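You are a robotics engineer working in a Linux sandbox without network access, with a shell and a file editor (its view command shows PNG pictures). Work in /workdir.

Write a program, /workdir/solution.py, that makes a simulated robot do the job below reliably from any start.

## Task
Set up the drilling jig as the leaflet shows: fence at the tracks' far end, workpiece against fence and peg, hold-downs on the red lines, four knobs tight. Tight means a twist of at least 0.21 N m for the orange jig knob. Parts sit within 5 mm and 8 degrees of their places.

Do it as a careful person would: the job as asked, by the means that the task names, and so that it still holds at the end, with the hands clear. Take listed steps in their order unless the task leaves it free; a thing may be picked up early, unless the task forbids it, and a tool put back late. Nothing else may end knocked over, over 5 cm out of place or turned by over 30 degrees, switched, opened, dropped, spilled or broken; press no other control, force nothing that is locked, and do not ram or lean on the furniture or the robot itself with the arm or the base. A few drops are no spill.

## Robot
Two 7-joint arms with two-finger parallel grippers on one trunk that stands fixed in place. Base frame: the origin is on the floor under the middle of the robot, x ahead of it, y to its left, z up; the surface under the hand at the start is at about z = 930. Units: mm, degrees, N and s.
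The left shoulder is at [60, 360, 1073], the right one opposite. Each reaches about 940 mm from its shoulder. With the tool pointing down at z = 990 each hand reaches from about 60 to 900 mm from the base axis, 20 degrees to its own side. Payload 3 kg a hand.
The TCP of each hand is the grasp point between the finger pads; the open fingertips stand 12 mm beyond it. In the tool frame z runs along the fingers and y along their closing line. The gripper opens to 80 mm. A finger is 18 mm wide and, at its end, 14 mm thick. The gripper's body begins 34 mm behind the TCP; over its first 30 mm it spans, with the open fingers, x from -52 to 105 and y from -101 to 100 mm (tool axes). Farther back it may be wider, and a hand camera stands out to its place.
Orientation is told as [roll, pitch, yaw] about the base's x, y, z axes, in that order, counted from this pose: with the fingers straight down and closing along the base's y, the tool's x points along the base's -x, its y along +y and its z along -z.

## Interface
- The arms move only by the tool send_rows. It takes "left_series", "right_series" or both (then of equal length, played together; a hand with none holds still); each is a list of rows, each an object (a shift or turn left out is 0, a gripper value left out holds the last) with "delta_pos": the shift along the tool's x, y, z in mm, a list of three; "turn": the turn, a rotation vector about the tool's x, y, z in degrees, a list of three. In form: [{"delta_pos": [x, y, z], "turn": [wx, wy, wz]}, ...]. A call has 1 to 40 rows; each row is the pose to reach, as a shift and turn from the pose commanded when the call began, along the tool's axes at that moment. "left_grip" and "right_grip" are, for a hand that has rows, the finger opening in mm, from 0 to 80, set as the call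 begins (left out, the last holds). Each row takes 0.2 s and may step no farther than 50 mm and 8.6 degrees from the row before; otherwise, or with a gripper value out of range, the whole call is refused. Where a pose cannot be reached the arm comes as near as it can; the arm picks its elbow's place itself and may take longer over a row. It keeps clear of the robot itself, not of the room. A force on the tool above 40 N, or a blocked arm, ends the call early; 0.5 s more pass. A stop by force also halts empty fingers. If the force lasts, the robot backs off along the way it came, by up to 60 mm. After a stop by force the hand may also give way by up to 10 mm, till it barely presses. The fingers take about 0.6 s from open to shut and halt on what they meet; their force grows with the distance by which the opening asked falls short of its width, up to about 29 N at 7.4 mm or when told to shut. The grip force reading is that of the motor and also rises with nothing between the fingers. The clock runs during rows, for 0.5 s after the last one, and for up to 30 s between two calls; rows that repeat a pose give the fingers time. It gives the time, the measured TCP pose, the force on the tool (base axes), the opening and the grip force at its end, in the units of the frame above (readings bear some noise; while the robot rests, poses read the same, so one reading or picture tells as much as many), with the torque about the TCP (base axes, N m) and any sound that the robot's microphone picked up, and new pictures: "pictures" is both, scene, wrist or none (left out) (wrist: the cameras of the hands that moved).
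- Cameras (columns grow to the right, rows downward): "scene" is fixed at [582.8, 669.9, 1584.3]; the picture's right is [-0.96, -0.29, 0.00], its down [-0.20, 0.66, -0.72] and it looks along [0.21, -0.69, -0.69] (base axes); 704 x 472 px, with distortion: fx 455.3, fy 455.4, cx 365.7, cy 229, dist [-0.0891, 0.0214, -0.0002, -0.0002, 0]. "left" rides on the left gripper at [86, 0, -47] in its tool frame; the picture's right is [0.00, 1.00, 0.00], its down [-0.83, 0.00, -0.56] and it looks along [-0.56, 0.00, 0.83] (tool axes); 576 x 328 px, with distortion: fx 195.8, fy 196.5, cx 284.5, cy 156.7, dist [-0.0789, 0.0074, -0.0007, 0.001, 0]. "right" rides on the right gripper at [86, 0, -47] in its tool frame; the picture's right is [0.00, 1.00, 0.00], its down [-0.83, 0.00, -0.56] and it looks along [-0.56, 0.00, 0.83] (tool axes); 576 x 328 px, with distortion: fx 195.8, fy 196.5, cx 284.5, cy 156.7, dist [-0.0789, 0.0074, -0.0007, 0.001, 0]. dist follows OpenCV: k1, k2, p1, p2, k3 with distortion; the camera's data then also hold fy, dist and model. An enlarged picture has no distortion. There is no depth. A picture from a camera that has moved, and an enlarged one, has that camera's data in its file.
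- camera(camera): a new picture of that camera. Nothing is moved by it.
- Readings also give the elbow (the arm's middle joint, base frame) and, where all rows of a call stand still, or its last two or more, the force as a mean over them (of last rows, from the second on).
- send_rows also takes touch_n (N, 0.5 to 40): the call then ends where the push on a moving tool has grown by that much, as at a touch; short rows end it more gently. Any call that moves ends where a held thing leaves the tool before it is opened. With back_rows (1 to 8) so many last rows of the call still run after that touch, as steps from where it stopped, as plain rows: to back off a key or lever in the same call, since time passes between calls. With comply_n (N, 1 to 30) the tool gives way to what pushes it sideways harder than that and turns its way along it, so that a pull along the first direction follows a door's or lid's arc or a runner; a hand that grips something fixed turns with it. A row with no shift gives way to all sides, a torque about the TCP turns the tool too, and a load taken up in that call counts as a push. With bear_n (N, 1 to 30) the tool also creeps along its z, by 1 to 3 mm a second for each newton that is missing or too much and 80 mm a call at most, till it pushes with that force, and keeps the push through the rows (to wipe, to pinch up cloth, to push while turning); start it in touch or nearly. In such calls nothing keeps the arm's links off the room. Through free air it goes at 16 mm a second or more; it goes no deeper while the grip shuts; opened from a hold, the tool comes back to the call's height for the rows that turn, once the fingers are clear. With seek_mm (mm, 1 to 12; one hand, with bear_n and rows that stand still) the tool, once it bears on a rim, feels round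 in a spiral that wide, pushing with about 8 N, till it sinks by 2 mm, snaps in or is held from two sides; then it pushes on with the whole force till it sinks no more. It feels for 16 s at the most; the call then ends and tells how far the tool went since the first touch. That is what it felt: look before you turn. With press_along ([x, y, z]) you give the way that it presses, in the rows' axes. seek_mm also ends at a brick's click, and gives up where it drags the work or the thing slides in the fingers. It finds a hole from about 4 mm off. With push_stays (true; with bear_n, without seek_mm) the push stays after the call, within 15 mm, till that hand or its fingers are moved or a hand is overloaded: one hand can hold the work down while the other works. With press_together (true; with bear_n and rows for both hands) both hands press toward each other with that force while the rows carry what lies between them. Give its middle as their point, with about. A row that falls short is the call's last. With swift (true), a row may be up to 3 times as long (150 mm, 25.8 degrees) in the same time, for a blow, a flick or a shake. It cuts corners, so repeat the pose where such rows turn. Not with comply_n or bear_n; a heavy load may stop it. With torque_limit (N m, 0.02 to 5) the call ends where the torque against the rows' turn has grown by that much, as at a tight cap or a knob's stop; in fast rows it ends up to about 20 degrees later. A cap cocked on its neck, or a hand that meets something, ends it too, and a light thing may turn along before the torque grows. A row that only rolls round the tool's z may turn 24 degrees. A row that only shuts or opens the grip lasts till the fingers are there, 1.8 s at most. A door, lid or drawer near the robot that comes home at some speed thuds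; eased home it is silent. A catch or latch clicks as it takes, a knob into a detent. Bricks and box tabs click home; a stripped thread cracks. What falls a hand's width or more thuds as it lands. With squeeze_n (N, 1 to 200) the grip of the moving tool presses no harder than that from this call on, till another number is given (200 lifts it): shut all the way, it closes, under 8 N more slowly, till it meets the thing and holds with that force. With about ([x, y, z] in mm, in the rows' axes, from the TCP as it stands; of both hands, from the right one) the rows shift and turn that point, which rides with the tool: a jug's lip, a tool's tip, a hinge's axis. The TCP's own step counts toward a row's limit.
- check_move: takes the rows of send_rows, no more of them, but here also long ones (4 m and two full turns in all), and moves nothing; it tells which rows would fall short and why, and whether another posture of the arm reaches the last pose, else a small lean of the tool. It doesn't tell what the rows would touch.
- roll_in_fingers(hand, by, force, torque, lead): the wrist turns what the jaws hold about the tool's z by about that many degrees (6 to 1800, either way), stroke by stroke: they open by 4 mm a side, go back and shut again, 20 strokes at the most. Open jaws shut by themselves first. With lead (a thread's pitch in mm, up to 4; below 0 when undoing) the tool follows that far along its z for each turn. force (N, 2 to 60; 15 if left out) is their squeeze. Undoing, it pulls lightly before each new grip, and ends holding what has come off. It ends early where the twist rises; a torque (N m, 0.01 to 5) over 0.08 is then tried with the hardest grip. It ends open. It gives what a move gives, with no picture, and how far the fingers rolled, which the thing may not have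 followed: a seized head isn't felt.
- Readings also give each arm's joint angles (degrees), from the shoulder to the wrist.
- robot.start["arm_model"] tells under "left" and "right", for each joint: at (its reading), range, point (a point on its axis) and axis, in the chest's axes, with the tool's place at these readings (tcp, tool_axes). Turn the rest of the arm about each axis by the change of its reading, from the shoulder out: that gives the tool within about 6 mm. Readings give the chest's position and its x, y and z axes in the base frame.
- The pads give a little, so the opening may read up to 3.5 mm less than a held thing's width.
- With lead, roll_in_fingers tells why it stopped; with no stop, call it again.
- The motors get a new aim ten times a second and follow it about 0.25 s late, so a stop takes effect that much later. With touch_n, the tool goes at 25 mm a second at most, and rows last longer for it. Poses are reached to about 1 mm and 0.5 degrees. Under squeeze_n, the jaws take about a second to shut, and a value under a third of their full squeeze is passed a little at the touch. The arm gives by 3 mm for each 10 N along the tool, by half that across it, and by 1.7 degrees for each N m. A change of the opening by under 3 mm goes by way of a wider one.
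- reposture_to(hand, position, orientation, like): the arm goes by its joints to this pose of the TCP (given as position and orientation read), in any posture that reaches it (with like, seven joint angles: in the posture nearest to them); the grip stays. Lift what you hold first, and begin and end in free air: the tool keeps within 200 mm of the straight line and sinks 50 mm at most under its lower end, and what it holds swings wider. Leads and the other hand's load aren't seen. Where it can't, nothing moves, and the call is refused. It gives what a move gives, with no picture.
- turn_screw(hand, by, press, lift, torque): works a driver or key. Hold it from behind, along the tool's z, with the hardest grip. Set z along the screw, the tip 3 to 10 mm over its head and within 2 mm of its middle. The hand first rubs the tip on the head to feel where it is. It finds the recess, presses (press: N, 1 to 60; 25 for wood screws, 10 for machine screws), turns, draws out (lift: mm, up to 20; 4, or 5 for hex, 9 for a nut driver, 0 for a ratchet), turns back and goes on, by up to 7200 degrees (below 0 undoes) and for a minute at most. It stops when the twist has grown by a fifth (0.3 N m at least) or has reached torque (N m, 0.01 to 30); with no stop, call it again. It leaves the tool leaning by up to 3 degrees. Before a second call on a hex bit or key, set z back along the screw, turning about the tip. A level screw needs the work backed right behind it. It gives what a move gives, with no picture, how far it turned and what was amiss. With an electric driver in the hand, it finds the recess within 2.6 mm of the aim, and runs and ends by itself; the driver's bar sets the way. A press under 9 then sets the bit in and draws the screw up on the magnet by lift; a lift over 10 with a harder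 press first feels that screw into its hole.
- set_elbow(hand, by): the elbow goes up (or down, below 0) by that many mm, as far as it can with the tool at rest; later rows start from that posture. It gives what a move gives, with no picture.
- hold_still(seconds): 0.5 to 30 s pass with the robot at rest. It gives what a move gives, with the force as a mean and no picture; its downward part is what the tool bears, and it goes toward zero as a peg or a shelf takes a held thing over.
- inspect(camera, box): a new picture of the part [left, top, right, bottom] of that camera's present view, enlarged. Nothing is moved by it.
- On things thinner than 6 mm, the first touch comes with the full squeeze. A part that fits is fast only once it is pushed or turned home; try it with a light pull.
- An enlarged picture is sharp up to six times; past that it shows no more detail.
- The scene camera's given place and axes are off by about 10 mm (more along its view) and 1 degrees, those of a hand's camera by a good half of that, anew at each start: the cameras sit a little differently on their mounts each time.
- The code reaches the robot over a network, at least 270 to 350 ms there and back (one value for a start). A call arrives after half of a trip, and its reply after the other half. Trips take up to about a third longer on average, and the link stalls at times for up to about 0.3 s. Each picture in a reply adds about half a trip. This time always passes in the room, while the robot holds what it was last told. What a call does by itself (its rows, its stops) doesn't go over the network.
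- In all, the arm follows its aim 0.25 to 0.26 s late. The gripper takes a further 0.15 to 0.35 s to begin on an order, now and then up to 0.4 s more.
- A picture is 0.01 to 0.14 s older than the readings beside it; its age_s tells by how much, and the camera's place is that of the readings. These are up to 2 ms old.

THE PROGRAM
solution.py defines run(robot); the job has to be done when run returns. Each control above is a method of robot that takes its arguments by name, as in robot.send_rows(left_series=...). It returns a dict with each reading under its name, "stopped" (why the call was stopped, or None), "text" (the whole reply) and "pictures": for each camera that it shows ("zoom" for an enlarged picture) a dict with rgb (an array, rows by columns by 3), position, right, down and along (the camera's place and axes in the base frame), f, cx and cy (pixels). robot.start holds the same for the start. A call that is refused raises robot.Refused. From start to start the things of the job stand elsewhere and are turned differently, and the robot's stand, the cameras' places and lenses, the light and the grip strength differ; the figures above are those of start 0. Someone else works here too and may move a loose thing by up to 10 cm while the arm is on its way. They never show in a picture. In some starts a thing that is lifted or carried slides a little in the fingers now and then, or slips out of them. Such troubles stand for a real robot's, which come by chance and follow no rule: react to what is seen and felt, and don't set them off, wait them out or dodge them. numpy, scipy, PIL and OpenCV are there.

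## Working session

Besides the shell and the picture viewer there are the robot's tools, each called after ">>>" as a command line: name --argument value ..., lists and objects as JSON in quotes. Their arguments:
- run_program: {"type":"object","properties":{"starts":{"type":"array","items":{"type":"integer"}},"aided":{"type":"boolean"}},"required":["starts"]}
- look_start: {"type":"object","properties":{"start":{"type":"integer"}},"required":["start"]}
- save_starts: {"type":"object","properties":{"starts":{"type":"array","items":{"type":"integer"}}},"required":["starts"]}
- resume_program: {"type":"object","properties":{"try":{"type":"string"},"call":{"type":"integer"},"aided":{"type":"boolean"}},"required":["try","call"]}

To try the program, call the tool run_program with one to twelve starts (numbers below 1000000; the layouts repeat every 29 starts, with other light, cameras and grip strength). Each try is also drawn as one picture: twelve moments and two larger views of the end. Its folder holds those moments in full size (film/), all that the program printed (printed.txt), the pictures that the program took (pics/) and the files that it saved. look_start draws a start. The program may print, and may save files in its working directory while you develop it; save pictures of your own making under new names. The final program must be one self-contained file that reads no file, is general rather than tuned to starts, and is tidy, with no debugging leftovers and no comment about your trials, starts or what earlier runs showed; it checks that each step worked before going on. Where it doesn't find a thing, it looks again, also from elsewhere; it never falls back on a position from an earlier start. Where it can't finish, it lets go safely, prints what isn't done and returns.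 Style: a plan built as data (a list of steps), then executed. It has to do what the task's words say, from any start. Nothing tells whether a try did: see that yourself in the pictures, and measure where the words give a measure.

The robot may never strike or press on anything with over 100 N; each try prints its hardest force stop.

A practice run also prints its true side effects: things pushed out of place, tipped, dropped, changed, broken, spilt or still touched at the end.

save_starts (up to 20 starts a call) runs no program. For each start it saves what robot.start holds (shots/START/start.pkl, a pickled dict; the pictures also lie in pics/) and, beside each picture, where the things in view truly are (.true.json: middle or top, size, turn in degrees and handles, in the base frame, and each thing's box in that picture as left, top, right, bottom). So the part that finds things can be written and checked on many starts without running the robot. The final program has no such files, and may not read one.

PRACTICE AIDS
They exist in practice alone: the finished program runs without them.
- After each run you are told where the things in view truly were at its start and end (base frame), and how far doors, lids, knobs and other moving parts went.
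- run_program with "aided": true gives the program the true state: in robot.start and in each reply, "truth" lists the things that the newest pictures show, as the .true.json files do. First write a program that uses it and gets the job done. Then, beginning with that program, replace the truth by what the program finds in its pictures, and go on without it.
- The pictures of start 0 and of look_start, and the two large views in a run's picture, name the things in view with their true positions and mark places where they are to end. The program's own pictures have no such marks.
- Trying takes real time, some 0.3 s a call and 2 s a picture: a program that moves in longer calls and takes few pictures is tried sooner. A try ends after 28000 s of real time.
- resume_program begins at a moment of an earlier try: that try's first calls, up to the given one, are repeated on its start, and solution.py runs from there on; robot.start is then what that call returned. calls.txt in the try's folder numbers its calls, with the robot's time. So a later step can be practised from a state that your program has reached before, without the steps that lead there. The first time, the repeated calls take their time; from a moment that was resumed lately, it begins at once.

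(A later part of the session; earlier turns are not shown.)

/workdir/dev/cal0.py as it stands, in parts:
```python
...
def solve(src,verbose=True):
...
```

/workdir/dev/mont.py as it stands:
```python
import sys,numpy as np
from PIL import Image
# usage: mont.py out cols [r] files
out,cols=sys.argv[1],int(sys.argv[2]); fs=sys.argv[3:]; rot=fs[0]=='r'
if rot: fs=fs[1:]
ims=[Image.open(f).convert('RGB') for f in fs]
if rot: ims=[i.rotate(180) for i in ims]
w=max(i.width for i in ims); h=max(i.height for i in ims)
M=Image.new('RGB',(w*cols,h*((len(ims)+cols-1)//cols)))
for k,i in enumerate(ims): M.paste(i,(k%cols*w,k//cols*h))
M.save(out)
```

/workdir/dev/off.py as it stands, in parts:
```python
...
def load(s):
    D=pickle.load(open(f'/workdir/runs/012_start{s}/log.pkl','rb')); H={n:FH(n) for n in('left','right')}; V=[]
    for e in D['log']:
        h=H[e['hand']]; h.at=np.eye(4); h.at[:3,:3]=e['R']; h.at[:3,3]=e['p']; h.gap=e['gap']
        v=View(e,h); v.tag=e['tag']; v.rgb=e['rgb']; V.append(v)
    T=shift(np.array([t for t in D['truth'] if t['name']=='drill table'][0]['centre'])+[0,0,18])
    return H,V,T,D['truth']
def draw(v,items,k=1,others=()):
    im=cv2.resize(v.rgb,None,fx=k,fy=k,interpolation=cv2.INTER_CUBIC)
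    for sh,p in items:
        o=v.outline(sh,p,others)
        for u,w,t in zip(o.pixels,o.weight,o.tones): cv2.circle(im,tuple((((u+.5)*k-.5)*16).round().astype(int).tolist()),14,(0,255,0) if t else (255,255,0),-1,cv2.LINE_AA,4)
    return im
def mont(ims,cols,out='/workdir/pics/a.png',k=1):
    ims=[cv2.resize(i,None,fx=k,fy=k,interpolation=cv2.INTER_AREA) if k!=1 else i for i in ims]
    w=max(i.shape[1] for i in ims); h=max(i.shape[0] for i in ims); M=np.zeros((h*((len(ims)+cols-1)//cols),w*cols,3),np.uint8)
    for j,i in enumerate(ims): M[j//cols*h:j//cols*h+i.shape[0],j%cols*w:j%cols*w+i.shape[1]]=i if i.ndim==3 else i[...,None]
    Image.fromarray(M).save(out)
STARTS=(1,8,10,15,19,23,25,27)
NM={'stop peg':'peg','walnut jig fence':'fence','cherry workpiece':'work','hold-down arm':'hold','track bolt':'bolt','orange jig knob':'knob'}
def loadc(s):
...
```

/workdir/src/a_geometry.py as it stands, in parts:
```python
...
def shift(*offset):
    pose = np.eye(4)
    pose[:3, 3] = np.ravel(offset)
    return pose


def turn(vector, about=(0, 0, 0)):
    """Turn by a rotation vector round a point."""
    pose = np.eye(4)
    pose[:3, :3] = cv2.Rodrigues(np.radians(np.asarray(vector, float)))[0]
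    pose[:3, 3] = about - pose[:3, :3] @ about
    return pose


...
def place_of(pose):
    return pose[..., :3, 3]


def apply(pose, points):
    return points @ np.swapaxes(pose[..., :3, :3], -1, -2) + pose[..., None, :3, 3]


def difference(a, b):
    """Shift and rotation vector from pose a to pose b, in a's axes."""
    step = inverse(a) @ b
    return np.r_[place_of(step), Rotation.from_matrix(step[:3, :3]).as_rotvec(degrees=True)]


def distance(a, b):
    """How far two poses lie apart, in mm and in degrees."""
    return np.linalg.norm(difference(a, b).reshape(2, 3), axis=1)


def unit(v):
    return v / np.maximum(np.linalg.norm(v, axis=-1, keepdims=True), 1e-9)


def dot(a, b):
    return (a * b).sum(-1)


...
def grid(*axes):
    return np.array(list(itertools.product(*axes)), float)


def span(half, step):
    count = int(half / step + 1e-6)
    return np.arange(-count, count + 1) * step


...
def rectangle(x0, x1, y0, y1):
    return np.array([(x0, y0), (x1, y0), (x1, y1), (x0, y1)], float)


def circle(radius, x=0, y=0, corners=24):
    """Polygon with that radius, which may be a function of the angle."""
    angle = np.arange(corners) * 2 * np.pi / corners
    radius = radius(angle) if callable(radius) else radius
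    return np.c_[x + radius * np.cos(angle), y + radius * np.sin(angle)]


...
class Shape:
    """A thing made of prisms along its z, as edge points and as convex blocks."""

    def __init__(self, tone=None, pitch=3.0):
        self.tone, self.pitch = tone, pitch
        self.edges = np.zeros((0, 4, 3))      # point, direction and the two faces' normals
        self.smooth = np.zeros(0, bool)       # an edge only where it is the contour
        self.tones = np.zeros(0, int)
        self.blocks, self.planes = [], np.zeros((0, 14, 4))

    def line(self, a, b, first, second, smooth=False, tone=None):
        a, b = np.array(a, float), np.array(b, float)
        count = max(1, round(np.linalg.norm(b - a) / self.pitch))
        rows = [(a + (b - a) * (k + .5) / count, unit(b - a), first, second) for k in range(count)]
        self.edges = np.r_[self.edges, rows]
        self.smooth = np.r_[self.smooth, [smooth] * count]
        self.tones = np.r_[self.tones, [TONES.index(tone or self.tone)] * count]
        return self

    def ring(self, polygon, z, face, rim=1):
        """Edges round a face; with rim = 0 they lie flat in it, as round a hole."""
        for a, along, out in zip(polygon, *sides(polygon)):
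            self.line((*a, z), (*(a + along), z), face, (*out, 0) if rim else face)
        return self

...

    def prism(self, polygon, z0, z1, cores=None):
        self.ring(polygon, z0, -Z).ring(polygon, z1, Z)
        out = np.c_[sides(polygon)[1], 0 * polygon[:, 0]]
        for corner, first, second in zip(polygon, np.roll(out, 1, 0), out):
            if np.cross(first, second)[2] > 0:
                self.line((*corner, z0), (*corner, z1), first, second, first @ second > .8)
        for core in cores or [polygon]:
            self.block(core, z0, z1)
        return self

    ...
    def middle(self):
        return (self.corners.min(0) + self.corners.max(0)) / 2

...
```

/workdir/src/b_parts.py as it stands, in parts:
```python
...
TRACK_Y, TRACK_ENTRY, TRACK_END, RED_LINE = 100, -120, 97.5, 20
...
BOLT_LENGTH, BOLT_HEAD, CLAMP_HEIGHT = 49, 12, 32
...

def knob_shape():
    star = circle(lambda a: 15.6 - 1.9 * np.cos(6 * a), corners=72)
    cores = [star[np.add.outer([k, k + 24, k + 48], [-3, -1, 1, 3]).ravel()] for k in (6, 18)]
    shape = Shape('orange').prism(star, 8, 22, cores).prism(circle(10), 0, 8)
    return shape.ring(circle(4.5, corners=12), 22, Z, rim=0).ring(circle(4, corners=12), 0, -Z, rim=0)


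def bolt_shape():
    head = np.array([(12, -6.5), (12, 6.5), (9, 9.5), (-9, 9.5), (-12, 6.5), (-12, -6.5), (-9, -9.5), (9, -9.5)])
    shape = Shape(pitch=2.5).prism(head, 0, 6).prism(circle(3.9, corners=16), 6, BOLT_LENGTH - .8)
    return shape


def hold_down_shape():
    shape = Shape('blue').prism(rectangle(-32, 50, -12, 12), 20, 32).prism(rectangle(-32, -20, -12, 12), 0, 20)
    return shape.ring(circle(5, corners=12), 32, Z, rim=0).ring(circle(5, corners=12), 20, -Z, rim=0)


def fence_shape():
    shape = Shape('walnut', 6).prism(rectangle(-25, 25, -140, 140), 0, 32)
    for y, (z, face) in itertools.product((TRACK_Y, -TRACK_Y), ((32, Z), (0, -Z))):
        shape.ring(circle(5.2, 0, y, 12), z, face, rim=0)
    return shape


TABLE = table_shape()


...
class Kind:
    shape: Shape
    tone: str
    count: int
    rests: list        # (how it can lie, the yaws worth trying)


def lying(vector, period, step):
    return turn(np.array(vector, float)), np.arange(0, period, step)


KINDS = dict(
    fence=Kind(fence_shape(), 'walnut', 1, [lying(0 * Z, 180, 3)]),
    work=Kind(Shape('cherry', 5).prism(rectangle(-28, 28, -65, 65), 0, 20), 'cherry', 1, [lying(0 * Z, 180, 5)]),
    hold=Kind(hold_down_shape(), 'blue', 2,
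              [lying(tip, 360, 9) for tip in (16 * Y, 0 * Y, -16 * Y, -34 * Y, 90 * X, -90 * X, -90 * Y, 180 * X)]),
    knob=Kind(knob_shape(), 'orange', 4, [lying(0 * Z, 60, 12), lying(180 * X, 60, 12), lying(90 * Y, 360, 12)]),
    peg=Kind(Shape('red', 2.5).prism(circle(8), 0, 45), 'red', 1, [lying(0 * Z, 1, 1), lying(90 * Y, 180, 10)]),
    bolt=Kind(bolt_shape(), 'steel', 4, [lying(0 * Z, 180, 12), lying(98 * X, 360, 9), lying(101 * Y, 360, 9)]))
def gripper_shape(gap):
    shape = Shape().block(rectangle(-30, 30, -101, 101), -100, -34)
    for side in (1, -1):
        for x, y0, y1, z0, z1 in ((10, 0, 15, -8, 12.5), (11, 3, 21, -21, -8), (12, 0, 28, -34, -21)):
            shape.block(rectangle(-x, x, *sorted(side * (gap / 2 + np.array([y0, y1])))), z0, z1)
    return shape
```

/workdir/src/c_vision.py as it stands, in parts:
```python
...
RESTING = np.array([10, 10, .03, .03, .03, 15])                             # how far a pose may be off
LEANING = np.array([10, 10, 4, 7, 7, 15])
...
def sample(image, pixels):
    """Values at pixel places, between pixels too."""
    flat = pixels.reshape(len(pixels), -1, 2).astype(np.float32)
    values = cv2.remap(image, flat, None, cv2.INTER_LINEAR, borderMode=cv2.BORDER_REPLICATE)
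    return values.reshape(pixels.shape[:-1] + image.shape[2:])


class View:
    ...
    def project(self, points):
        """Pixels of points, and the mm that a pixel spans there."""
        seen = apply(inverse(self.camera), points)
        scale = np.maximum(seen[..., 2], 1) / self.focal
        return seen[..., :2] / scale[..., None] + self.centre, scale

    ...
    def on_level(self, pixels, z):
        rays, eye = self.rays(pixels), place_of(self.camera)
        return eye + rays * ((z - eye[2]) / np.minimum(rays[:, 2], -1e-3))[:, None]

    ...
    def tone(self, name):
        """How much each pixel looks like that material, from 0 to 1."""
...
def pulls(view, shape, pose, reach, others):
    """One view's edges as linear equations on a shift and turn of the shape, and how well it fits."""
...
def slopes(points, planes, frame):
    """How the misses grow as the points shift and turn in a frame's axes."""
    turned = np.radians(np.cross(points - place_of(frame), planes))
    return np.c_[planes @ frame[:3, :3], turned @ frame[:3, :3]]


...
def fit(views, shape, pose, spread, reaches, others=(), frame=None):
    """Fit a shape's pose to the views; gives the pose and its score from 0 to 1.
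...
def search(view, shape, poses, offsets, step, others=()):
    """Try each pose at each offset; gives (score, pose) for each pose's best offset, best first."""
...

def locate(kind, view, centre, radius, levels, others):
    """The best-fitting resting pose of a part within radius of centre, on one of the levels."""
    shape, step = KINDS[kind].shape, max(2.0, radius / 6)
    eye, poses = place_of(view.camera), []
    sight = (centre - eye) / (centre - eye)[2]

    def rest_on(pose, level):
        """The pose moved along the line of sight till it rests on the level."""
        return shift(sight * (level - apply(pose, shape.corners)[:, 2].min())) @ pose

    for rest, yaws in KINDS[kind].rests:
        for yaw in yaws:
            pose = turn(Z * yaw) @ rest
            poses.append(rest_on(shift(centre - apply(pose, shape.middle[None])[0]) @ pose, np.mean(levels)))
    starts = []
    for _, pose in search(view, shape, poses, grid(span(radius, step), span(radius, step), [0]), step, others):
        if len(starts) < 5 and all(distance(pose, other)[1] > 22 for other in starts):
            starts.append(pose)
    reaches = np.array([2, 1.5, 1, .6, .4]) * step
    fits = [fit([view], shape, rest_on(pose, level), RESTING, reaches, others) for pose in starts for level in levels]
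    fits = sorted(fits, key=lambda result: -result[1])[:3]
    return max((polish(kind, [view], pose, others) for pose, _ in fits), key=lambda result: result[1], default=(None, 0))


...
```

```bash
cd /workdir && python3 - <<'E'
s=open('src/a_geometry.py').read()
s=s.replace("""    def __init__(self, tone=None, pitch=3.0):
        self.tone, self.pitch = tone, pitch
""","""    def __init__(self, tone=None, pitch=3.0, bevel=0.0):
        self.tone, self.pitch, self.bevel = tone, pitch, bevel
""")
s=s.replace("""        rows = [(a + (b - a) * (k + .5) / count, unit(b - a), first, second) for k in range(count)]
""","""        inset = self.bevel * np.add(first, second) * (1 - np.dot(first, second))
        rows = [(a - inset + (b - a) * (k + .5) / count, unit(b - a), first, second) for k in range(count)]
""")
open('src/a_geometry.py','w').write(s)
E
cd dev && cat > t6.py <<'E'
from off import *
def bolt(L,W,c,h,r,top,rt,b):
    head=np.array([(L,-W+c),(L,W-c),(L-c,W),(-L+c,W),(-L,W-c),(-L,-W+c),(-L+c,-W),(L-c,-W)])
    s=Shape(pitch=2.5,bevel=b).prism(head,0,h); s.bevel=0
    s.prism(circle(r,corners=16),h,top-1.2)
    k=~((abs(s.edges[:,0,2]-(top-1.2))<1e-6)); s.edges,s.smooth,s.tones=s.edges[k],s.smooth[k],s.tones[k]
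    return s.ring(circle(rt,corners=16),top,Z)
def knob(m,a,a2,z0,z1,rb,ht,hb,b):
    star=circle(lambda t:m-a*np.cos(6*t)+a2*np.cos(12*t),corners=72)
    cores=[star[np.add.outer([k,k+24,k+48],[-3,-1,1,3]).ravel()] for k in (6,18)]
    s=Shape('orange',bevel=b).prism(star,z0,z1,cores); s.bevel=0; s.prism(circle(rb),0,z0)
    return s.ring(circle(ht,corners=12),z1,Z,rim=0).ring(circle(hb,corners=12),0,-Z,rim=0)
def hold(x0,x1,xh,w,z0,z1,r,b):
    s=Shape('blue',bevel=b).prism(rectangle(x0,x1,-w,w),z0,z1).prism(rectangle(x0,xh,-w,w),0,z0)
    return s.ring(circle(r,corners=12),z1,Z,rim=0).ring(circle(r,corners=12),z0,-Z,rim=0)
def peg(r,h,b): return Shape('red',2.5,b).prism(circle(r),0,h)
def work(a,c,h,b): return Shape('cherry',5,b).prism(rectangle(-a,a,-c,c),0,h)
def fence(a,c,h,y,r,b):
    s=Shape('walnut',6,b).prism(rectangle(-a,a,-c,c),0,h)
    for k in(1,-1): s.ring(circle(r,0,y*k,12),h,Z,rim=0)
    return s
P=dict(bolt=[12,9.5,2.5,5,3.9,49,3.1,.1],knob=[15.5,1.9,0,8,22,10,4.5,4,.3],hold=[-32,50,-20,12,20,32,5,.2],peg=[8,45,.3],work=[28,65,20,.3],fence=[25,140,32,100,5.2,.3])
data={s:loadc(s) for s in STARTS}
for kind in sys.argv[1].split(','):
    f=globals()[kind]; x=np.array(P[kind],float); objs={}
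    for s,i,k,p,sc,e in pickle.load(open(f'res_{kind}.pkl','rb')):
        v=data[s][1][i]
        if np.linalg.norm(e)<16 and v.project(place_of(p)[None])[1][0]<(.9 if kind=='fence' else .5): objs.setdefault((s,tuple(v.t['centre'])),[]).append((np.linalg.norm(e),p,v))
    O=[]
    for (s,c),l in objs.items():
        p=min(l,key=lambda a:a[0])[1]; t=l[0][2].t; sh=f(*x)
        flat=t['tilt'] in(0,180) and kind!='hold'
        if flat:
            p=turn(np.cross(p[:3,2],Z*np.sign(p[2,2]))*57.3,place_of(p))@p; lv=t['foot_top_z'][0]; p=shift(0,0,lv-apply(p,sh.corners)[:,2].min())@p
        p=shift((np.array(c)-apply(p,sh.middle[None])[0])*[1,1,0 if flat else 1])@p
        if len(l)>1 or flat: O.append([p,[a[2] for a in l],flat,data[s][2],np.array(c)])
    for reach in (1.5,1.2,1,.8,.7,.7,.6,.6):
        sh=f(*x); dS=[f(*(x+1e-4*np.eye(len(x))[j])) for j in range(len(x))]; N=np.eye(len(x))*.3; g=np.zeros(len(x)); SC=[]
        for o in O:
            p,vs,flat,T,c=o; sp=np.array([5,5,.02,.02,.02,10]) if flat else np.array([5,5,5,5,5,5.])
            p,sc=fit(vs,sh,p,sp,(reach,),[(TABLE,T)]); o[0]=p; SC.append(sc); A=[];W=[];R=[]
            for v in vs:
                pts,pl,miss,w,_=pulls(v,sh,p,reach,[(TABLE,T)])
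                if not len(w): continue
                idx=np.linalg.norm(apply(p,sh.edges[:,0])[None]-pts[:,None],axis=2).argmin(1)
                J=np.array([dot((d.edges[idx,0]-sh.edges[idx,0])@p[:3,:3].T,pl)/1e-4 if len(d.edges)==len(sh.edges) else 0*w for d in dS]).T
                A.append(np.c_[slopes(pts,pl,shift(place_of(p))),J]); W.append(w); R.append(miss)
            A,W,R=map(np.concatenate,(A,W,R)); Hs=A.T@(A*W[:,None]); Hs[:6,:6]+=np.diag(1/sp**2); b=A.T@(W*R); K=np.linalg.solve(Hs[:6,:6],Hs[:6,6:]).T
            N+=Hs[6:,6:]-K@Hs[:6,6:]; g+=b[6:]-K@b[:6]
        x-=np.linalg.solve(N,g)
    print(kind,len(O),x,np.mean(SC).round(3),'centre err',np.mean([abs(apply(o[0],sh.middle[None])[0]-o[4]) for o in O],0))
    ims=[draw(v,[(sh,o[0])],2)[126:526,326:826] for o in O for v in o[1] if v.tag[0]=='H']
    if ims: mont(ims[::max(1,len(ims)//12)][:12],4,f'/workdir/pics/{kind}.png',k=.85)
E
python3 t6.py bolt,knob,hold,peg,work,fence
```

```text
bolt 32 [11.98  9.6   2.84  5.91  3.87 49.28  3.01  0.18] 0.591 centre err [0.35 0.37 0.86]
knob 32 [15.61  1.74  0.    8.52 21.83 10.    4.72  4.44  0.09] 0.742 centre err [0.39 0.3  0.1 ]
hold 15 [-31.93  49.77 -20.43  11.94  19.5   31.37   5.06   0.07] 0.617 centre err [0.31 0.29 0.56]
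peg 8 [ 7.97 44.77  0.35] 0.611 centre err [0.22 0.22 0.43]
work 0 [28.  65.  20.   0.3] nan centre err nan
fence 0 [ 25.  140.   32.  100.    5.2   0.3] nan centre err nan
numpy/_core/fromnumeric.py:3860: RuntimeWarning: Mean of empty slice.
  return _methods._mean(a, axis=axis, dtype=dtype,
numpy/_core/_methods.py:144: RuntimeWarning: invalid value encountered in scalar divide
  ret = ret.dtype.type(ret / rcount)
```

```bash
cd /workdir/pics && python3 ../dev/mont.py a.png 1 bolt.png hold.png && python3 -c "
from PIL import Image
i=Image.open('a.png'); print(i.size)"
```

```text
(1700, 2040)
```

View /workdir/pics/a.png

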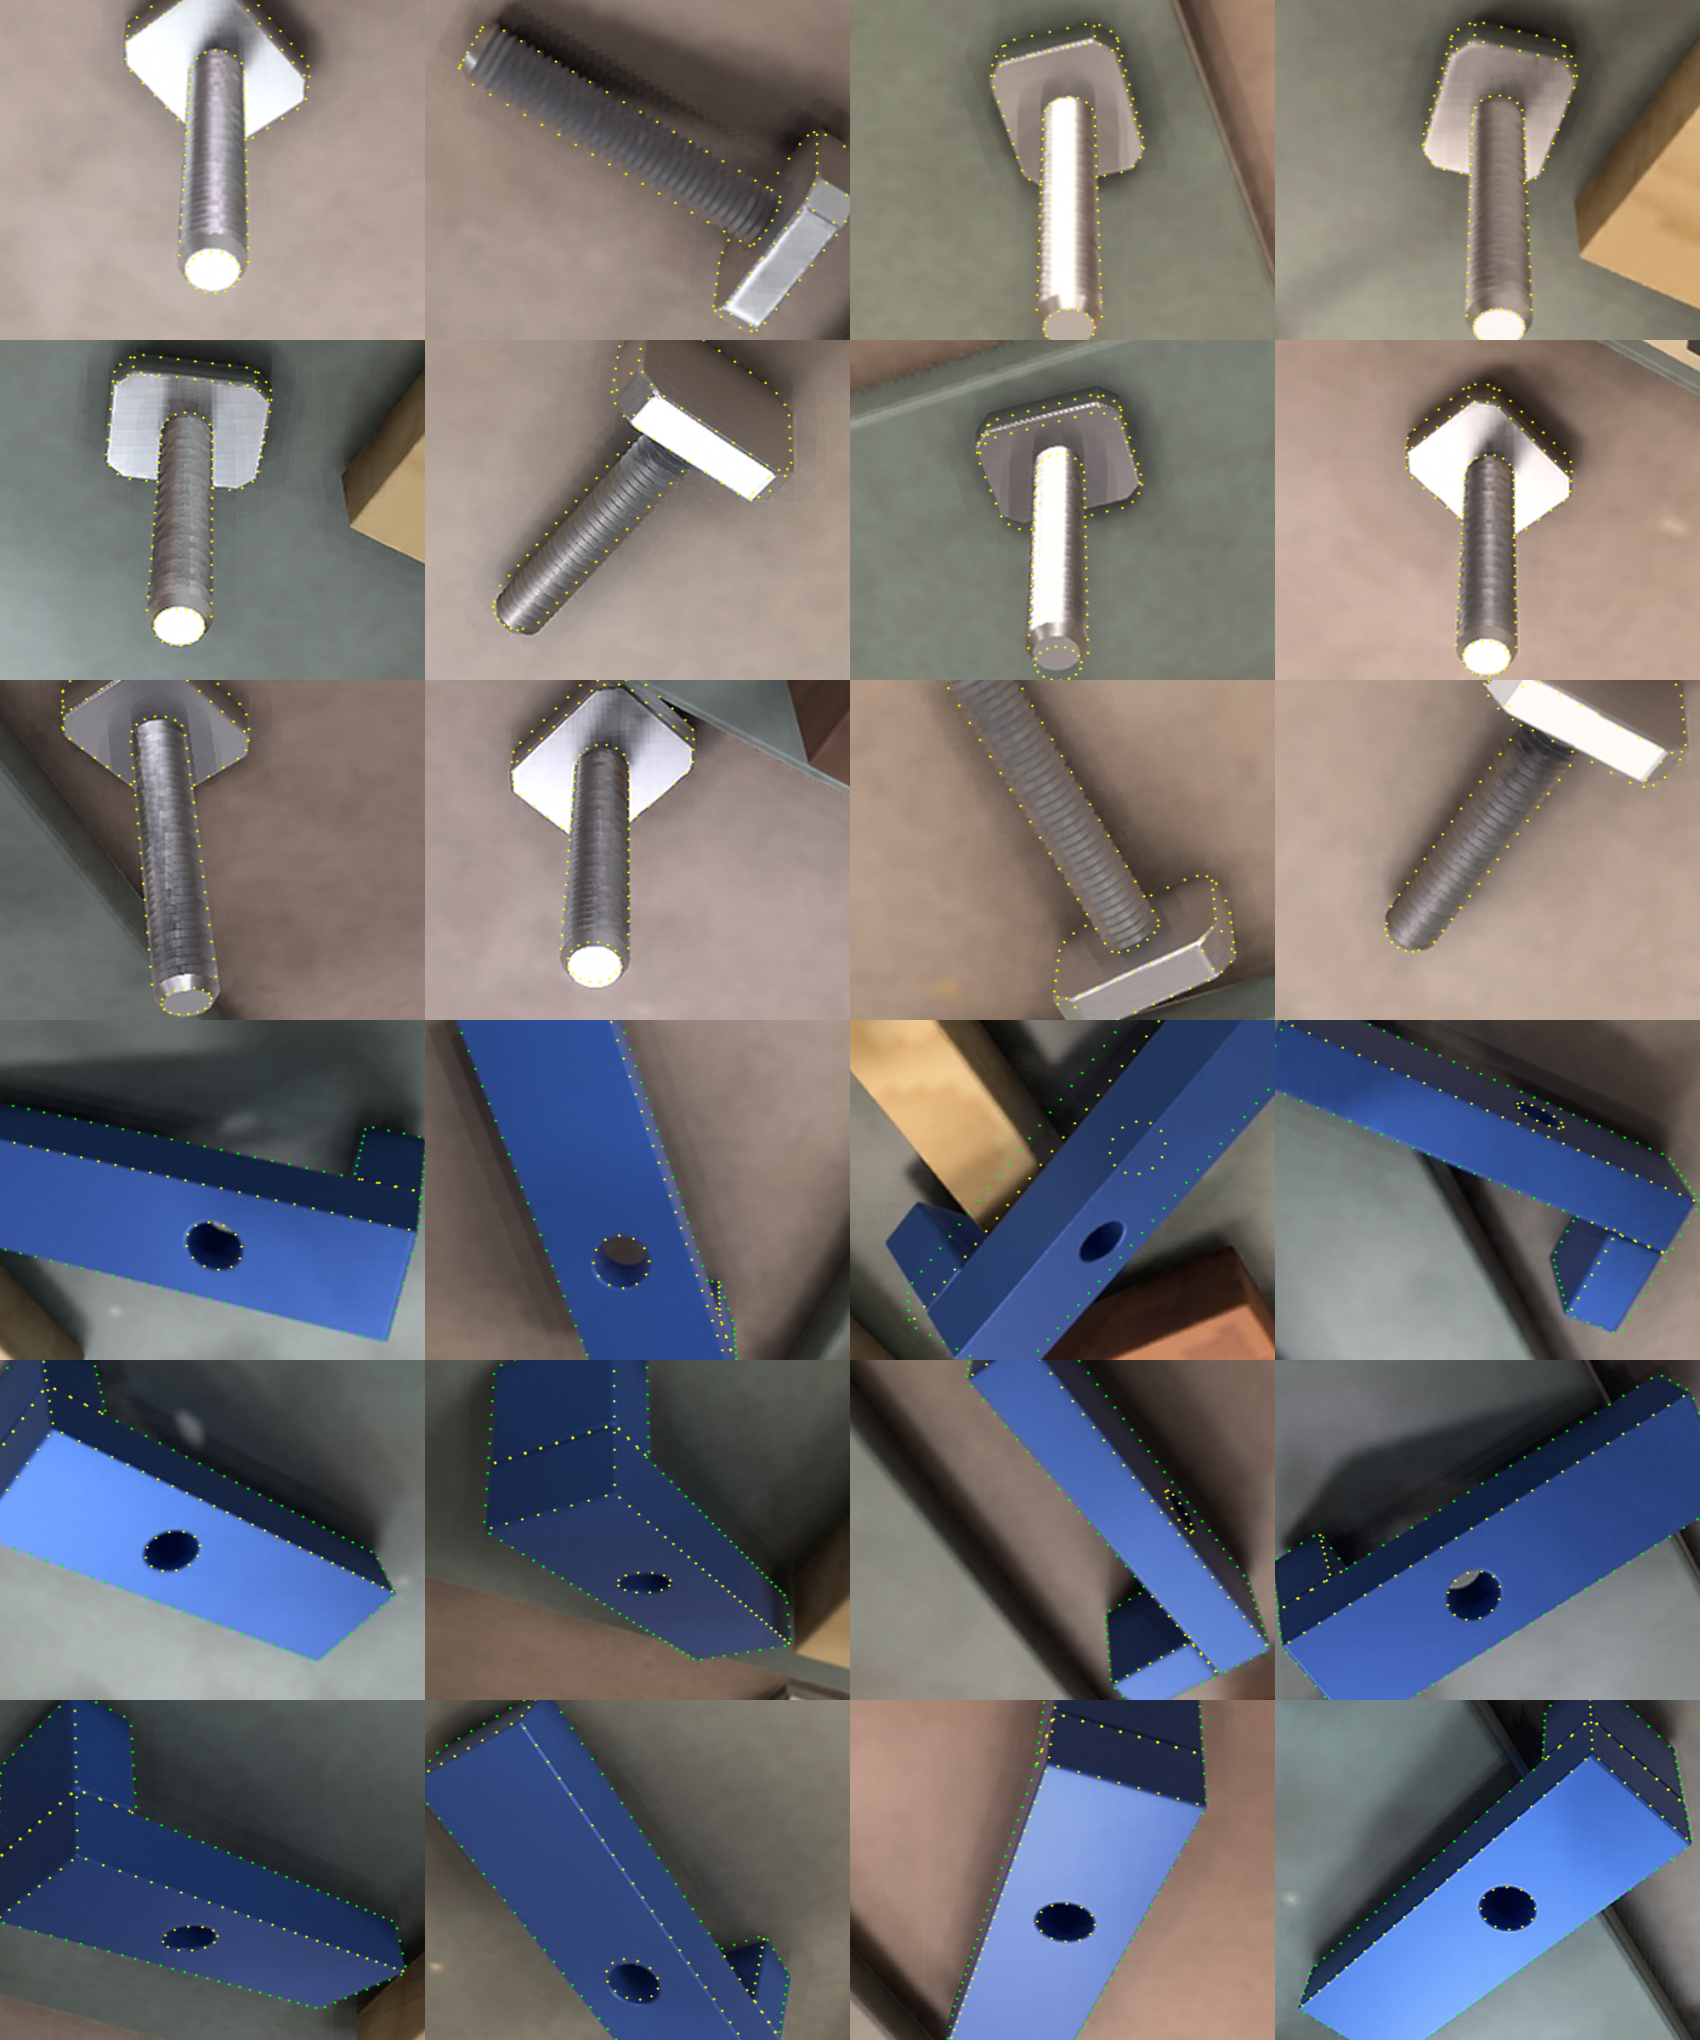

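```bash
cd /workdir && python3 - <<'E'
s=open('src/b_parts.py').read()
a=s.index("def knob_shape"); b=s.index("TABLE = ")
s=s[:a]+'''def knob_shape():
    star = circle(lambda a: 15.6 - 1.75 * np.cos(6 * a), corners=72)
    cores = [star[np.add.outer([k, k + 24, k + 48], [-3, -1, 1, 3]).ravel()] for k in (6, 18)]
    shape = Shape('orange', 3, .1).prism(star, 8.5, 21.9, cores).prism(circle(10), 0, 8.5)
    return shape.ring(circle(4.7, corners=12), 21.9, Z, rim=0).ring(circle(4.4, corners=12), 0, -Z, rim=0)


def bolt_shape():
    head = np.array([(12, -6.6), (12, 6.6), (9.1, 9.5), (-9.1, 9.5), (-12, 6.6), (-12, -6.6), (-9.1, -9.5), (9.1, -9.5)])
    shape = Shape(None, 2.5, .15).prism(head, 0, 5.9).prism(circle(3.88, corners=16), 5.9, BOLT_LENGTH - 1, lid=False)
    return shape.ring(circle(3.15, corners=16), BOLT_LENGTH + .1, Z)


def hold_down_shape():
    shape = Shape('blue', 3, .1).prism(rectangle(-32, 49.8, -12, 12), 19.8, 31.7)
    shape.prism(rectangle(-32, -20.3, -12, 12), .2, 19.8)
    return shape.ring(circle(5.05, corners=12), 31.7, Z, rim=0).ring(circle(5.05, corners=12), 19.8, -Z, rim=0)


def fence_shape():
    shape = Shape('walnut', 6, .3).prism(rectangle(-25, 25, -140, 140), 0, 32)
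    for y, (z, face) in itertools.product((TRACK_Y, -TRACK_Y), ((32, Z), (0, -Z))):
        shape.ring(circle(5.2, 0, y, 12), z, face, rim=0)
    return shape


'''+s[b:]
s=s.replace("Shape('cherry', 5)","Shape('cherry', 5, .4)").replace("Shape('red', 2.5)","Shape('red', 2.5, .4)")
s=s.replace("""              [lying(tip, 360, 9) for tip in (16 * Y, 0 * Y, -16 * Y, -34 * Y, 90 * X, -90 * X, -90 * Y, 180 * X)]),""","""              [lying(pitch * Y, 360, 10) for pitch in (25, 12, 0, -16, -90)] +
              [lying(roll * X, 360, 10) for roll in (30, -30, 60, -60, 90, -90, 180)]),""")
open('src/b_parts.py','w').write(s)
s=open('src/a_geometry.py').read()
s=s.replace("""    def prism(self, polygon, z0, z1, cores=None):
        self.ring(polygon, z0, -Z).ring(polygon, z1, Z)
""","""    def prism(self, polygon, z0, z1, cores=None, lid=True):
        self.ring(polygon, z0, -Z)
        if lid:
            self.ring(polygon, z1, Z)
""")
open('src/a_geometry.py','w').write(s)
s=open('src/c_vision.py').read()
a=s.index("def locate(")
s=s[:a]+'''def locate(kind, view, centre, radius, ground, others):
    """The best-fitting pose of a part that lies within radius of centre, and its score."""
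    shape, step = KINDS[kind].shape, max(2.0, radius / 7)
    levels = ground.levels(centre, radius + 15)
    sight = centre - place_of(view.camera)

    def rest_on(pose, level):
        """The pose moved along the line of sight till it rests on the level."""
        return shift(sight / sight[2] * (level - apply(pose, shape.corners)[:, 2].min())) @ pose

    poses = [shift(centre) @ turn(Z * yaw) @ rest @ shift(-shape.middle) for rest, yaws in KINDS[kind].rests for yaw in yaws]
    poses = [rest_on(pose, np.mean(levels)) for pose in poses]
    starts = []
    for _, pose in search(view, shape, poses, grid(span(radius, step), span(radius, step), [0]), step, others):
        if len(starts) < 5 and all(distance(pose, other)[1] > 22 for other in starts):
            starts.append(pose)
    fits = [lay(kind, [view], rest_on(pose, level), step, ground, others) for pose in starts for level in levels]
    return max(fits, key=lambda result: result[1], default=(None, 0))


def lay(kind, views, pose, slack, ground, others):
    """Fit a lying part; it is let lean only if that fits clearly better, and it must rest on something."""
    shape, reaches = KINDS[kind].shape, np.geomspace(2 * slack, .7, 6)
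    flat = fit(views, shape, pose, RESTING, reaches, others)
    free = fit(views, shape, flat[0], LEANING, np.r_[reaches, .7], others)
    rated = [(pose, score - doubt - .15 * (abs(ground.gap(shape, pose)) > 3.5))
             for (pose, score), doubt in ((flat, 0), (free, KINDS[kind].doubt))]
    return max(rated, key=lambda result: result[1])


def blobs(view, kind, hidden, level):
    """Middles of the patches of a kind's colour that the known shapes don't explain, largest first."""
    shape = KINDS[kind].shape
    mask = (view.tone(KINDS[kind].tone) > .5).astype(np.uint8)
    for other, pose in hidden:
        for block in other.blocks:
            pixels = np.clip(view.project(apply(pose, block))[0], -5000, 5000)
            hull = cv2.convexHull(pixels.round().astype(np.int32))
            cv2.fillConvexPoly(mask, hull, 0)
            cv2.polylines(mask, [hull], True, 0, 4)
    mask = cv2.morphologyEx(mask, cv2.MORPH_OPEN, np.ones((2, 2), np.uint8))
    mask = cv2.morphologyEx(mask, cv2.MORPH_CLOSE, np.ones((5, 5), np.uint8))
    _, _, stats, _ = cv2.connectedComponentsWithStats(mask)
    if len(stats) < 2:
        return []
    places = view.on_level(stats[1:, :2] + stats[1:, 2:4] / 2 - .5, level + 10)
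    areas = stats[1:, 4] * view.project(places)[1] ** 2 / np.prod(np.sort(np.ptp(shape.corners, axis=0))[:2])
    return [places[k] for k in np.argsort(-areas) if .15 < areas[k] < 25]
'''
open('src/c_vision.py','w').write(s)
s=open('src/b_parts.py').read()
s=s.replace("""    rests: list        # (how it can lie, the yaws worth trying)
""","""    rests: list        # (how it can lie, the yaws worth trying)
    doubt: float = .12  # how much better a leaning pose must fit than a flat one
""").replace("90, -90, 180)]),","90, -90, 180)], .02),")
open('src/b_parts.py','w').write(s)
E
cd dev && cat > t7.py <<'E'
from off import *
ims=[]
for s in STARTS:
    H,V,T,tr=loadc(s); o=[]
    for nm,c,sz in(('block',(100,300),(20,20,16)),('rail',(115,-205),(60,7,18))):
        vs=[v for v in V if v.tag in('S2','C3','S1') and v.hand.name==('left' if c[1]>0 else 'right')]
        best=None
        for a in (np.array([0,0,0]),):
          for sx in ((sz[0],) if nm=='block' else (50,55,60,65)):
            for h in (12,16,20):
              sh=Shape(None,3).prism(rectangle(-sx,sx,-sz[1],sz[1]),0,h)
              p=search(vs[1],sh,[T@shift(*c,-36)],grid(span(30,2),span(16,2),[0]),2)[0][1]
              p,sc=fit(vs,sh,p,RESTING,(3,2,2,1.5))
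              if best is None or sc>best[0]: best=(sc,sx,h,difference(T,p))
        o.append(best)
    print(s,[(round(b[0],2),b[1],b[2],b[3][[0,1,5]].round(1)) for b in o])
    # ortho mosaic on the bench level
    if s in(8,27,1):
        v=[v for v in V if v.tag=='S2'][0]; v1=[v for v in V if v.tag=='S1'][0]
        xs,ys=np.meshgrid(np.arange(400,-450,-2),np.arange(500,-300,-2),indexing='ij'); P=apply(T,np.c_[xs.ravel(),ys.ravel(),0*xs.ravel()-48])
        a=sample(v.rgb,v.project(P)[0].reshape(*xs.shape,2)); b=sample(v1.rgb,v1.project(P)[0].reshape(*xs.shape,2)); a[xs<0]=b[xs<0]
        for x in range(-400,400,100): cv2.line(a,(0,(400-x)//2),(400,(400-x)//2),(255,0,0)); cv2.putText(a,str(x),(0,(400-x)//2),0,.4,(0,0,255))
        for y in range(-200,500,100): cv2.line(a,((500-y)//2,0),((500-y)//2,430),(255,0,0)); cv2.putText(a,str(y),((500-y)//2,420),0,.4,(0,0,255))
        ims.append(a)
    for v in V:
        if v.tag in('S1','S2'):
            r=[]
            for k in KINDS:
                B=blobs(v,k,[(TABLE,T),(gripper_shape(80),v.tool)],936); B=[b for b in B if -260<b[0]-T[0,3]<240 and abs(b[1]-T[1,3])<560]
                tt=[np.array(t['centre']) for t in tr if NM.get(t['name'])==k]
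                if B: r.append(k+':'+','.join('%d'%min(np.linalg.norm((b-t)[:2]) for t in tt) for b in B))
            print('   ',v.hand.name[0],v.tag,' '.join(r))
mont(ims,3)
E
python3 t7.py
```

```text
1 [(np.float64(0.87), 20, 12, array([ 90.1, 295.3,  -0.2])), (np.float64(0.58), 60, 20, array([ 110.2, -207.1,    0.7]))]
    l S2 fence:13 work:27,160 knob:11 peg:6 bolt:9,8,15,16,85,105
    l S1 fence:14 knob:33 bolt:2,3,1,6
    r S2 fence:73,418 work:5 hold:3,41 knob:1,10,8,15 bolt:5,24
    r S1 fence:393 work:4,151 hold:1,2 knob:6,2,3,7 bolt:2
8 [(np.float64(0.69), 20, 16, array([ 89.5, 293.5,  -0.1])), (np.float64(0.51), 55, 20, array([ 114.9, -207.4,   -0. ]))]
    l S2 fence:11 work:19 hold:21 knob:18 peg:4 bolt:7,3,25,7
    l S1 fence:12 peg:6 bolt:10,2,3
    r S2 fence:811,132,647,14,453,629 work:6,428,66 hold:11,4 knob:1,2,8 bolt:27,289,255,282
    r S1 fence:655,642,448 work:5 hold:4 knob:2,2,2,4
10 [(np.float64(0.91), 20, 16, array([ 90.2, 294.7,   0.1])), (np.float64(0.58), 60, 16, array([ 110.6, -205.6,   -0.4]))]
    l S2 fence:13 work:25 knob:24 peg:6 bolt:3,12,6
    l S1 fence:11 work:51 bolt:10,3,1,2
    r S2 fence:60,422 work:5,426,94,64 hold:3,10 knob:9,7,8
    r S1 work:4 hold:2,28 knob:2,0,3,2 bolt:6
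15 [(np.float64(0.83), 20, 16, array([ 90. , 294.1,   0.5])), (np.float64(0.61), 60, 20, array([ 109.8, -207.7,    0.1]))]
    l S2 fence:14 work:35 knob:9 peg:5 bolt:13,17,29
    l S1 fence:11 work:16 knob:10 peg:6 bolt:10,1,4,2
    r S2 fence:61,425,614,128 work:4 hold:1,2 knob:6,6,12 bolt:295,218
    r S1 fence:617,392,122 work:4,128 hold:3 knob:2,5,2,3 bolt:4,24
19 [(np.float64(0.85), 20, 16, array([ 90.3, 293.9,   0.1])), (np.float64(0.59), 60, 20, array([ 109.3, -207.1,    0.6]))]
    l S2 fence:20 work:17,145 knob:1 peg:9 bolt:13,5,6,1
    l S1 fence:13 knob:18 peg:13 bolt:5,5,1
    r S2 fence:56,128 work:6 hold:1,4 knob:2,7,7,11 bolt:453,7
    r S1 fence:410 work:2,138 hold:6,33 knob:1,3,2,3 bolt:26
23 [(np.float64(0.87), 20, 16, array([ 90.5, 294.6,  -0.3])), (np.float64(0.53), 60, 20, array([ 109.8, -208. ,   -0. ]))]
    l S2 fence:12,159 work:16 peg:4 bolt:2,2,125,160,4,118,156
    l S1 fence:16 peg:5 bolt:0,3,5
    r S2 fence:86,427 work:6,118 hold:3,32,33 knob:8,9,6,3 bolt:5,10
    r S1 fence:390 work:3 hold:3,19 knob:6,3,3,4 bolt:5
25 [(np.float64(0.89), 20, 16, array([ 90.2, 294.5,   0.1])), (np.float64(0.57), 60, 20, array([ 109.6, -207.9,    0.1]))]
    l S2 fence:14 work:24 knob:32 peg:4 bolt:29,2,4,6
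    l S1 fence:12 bolt:5,6
    r S2 fence:51,414 work:6 hold:3 knob:11,7,15,5 bolt:22
    r S1 work:3 hold:3,0 knob:1,7,2,2
27 [(np.float64(0.81), 20, 16, array([ 89.5, 294. ,   0.1])), (np.float64(0.6), 60, 20, array([ 109.8, -207.6,   -0.1]))]
    l S2 fence:26,145,456 work:16 peg:5 bolt:119,27,22,7,115,9
    l S1 fence:13 peg:5 bolt:6,4,4
    r S2 fence:26 work:5,440 hold:5 knob:1,9,5,1 bolt:26
    r S1 fence:110 work:3,435 hold:12,5 knob:2,2,3,3 bolt:13
```

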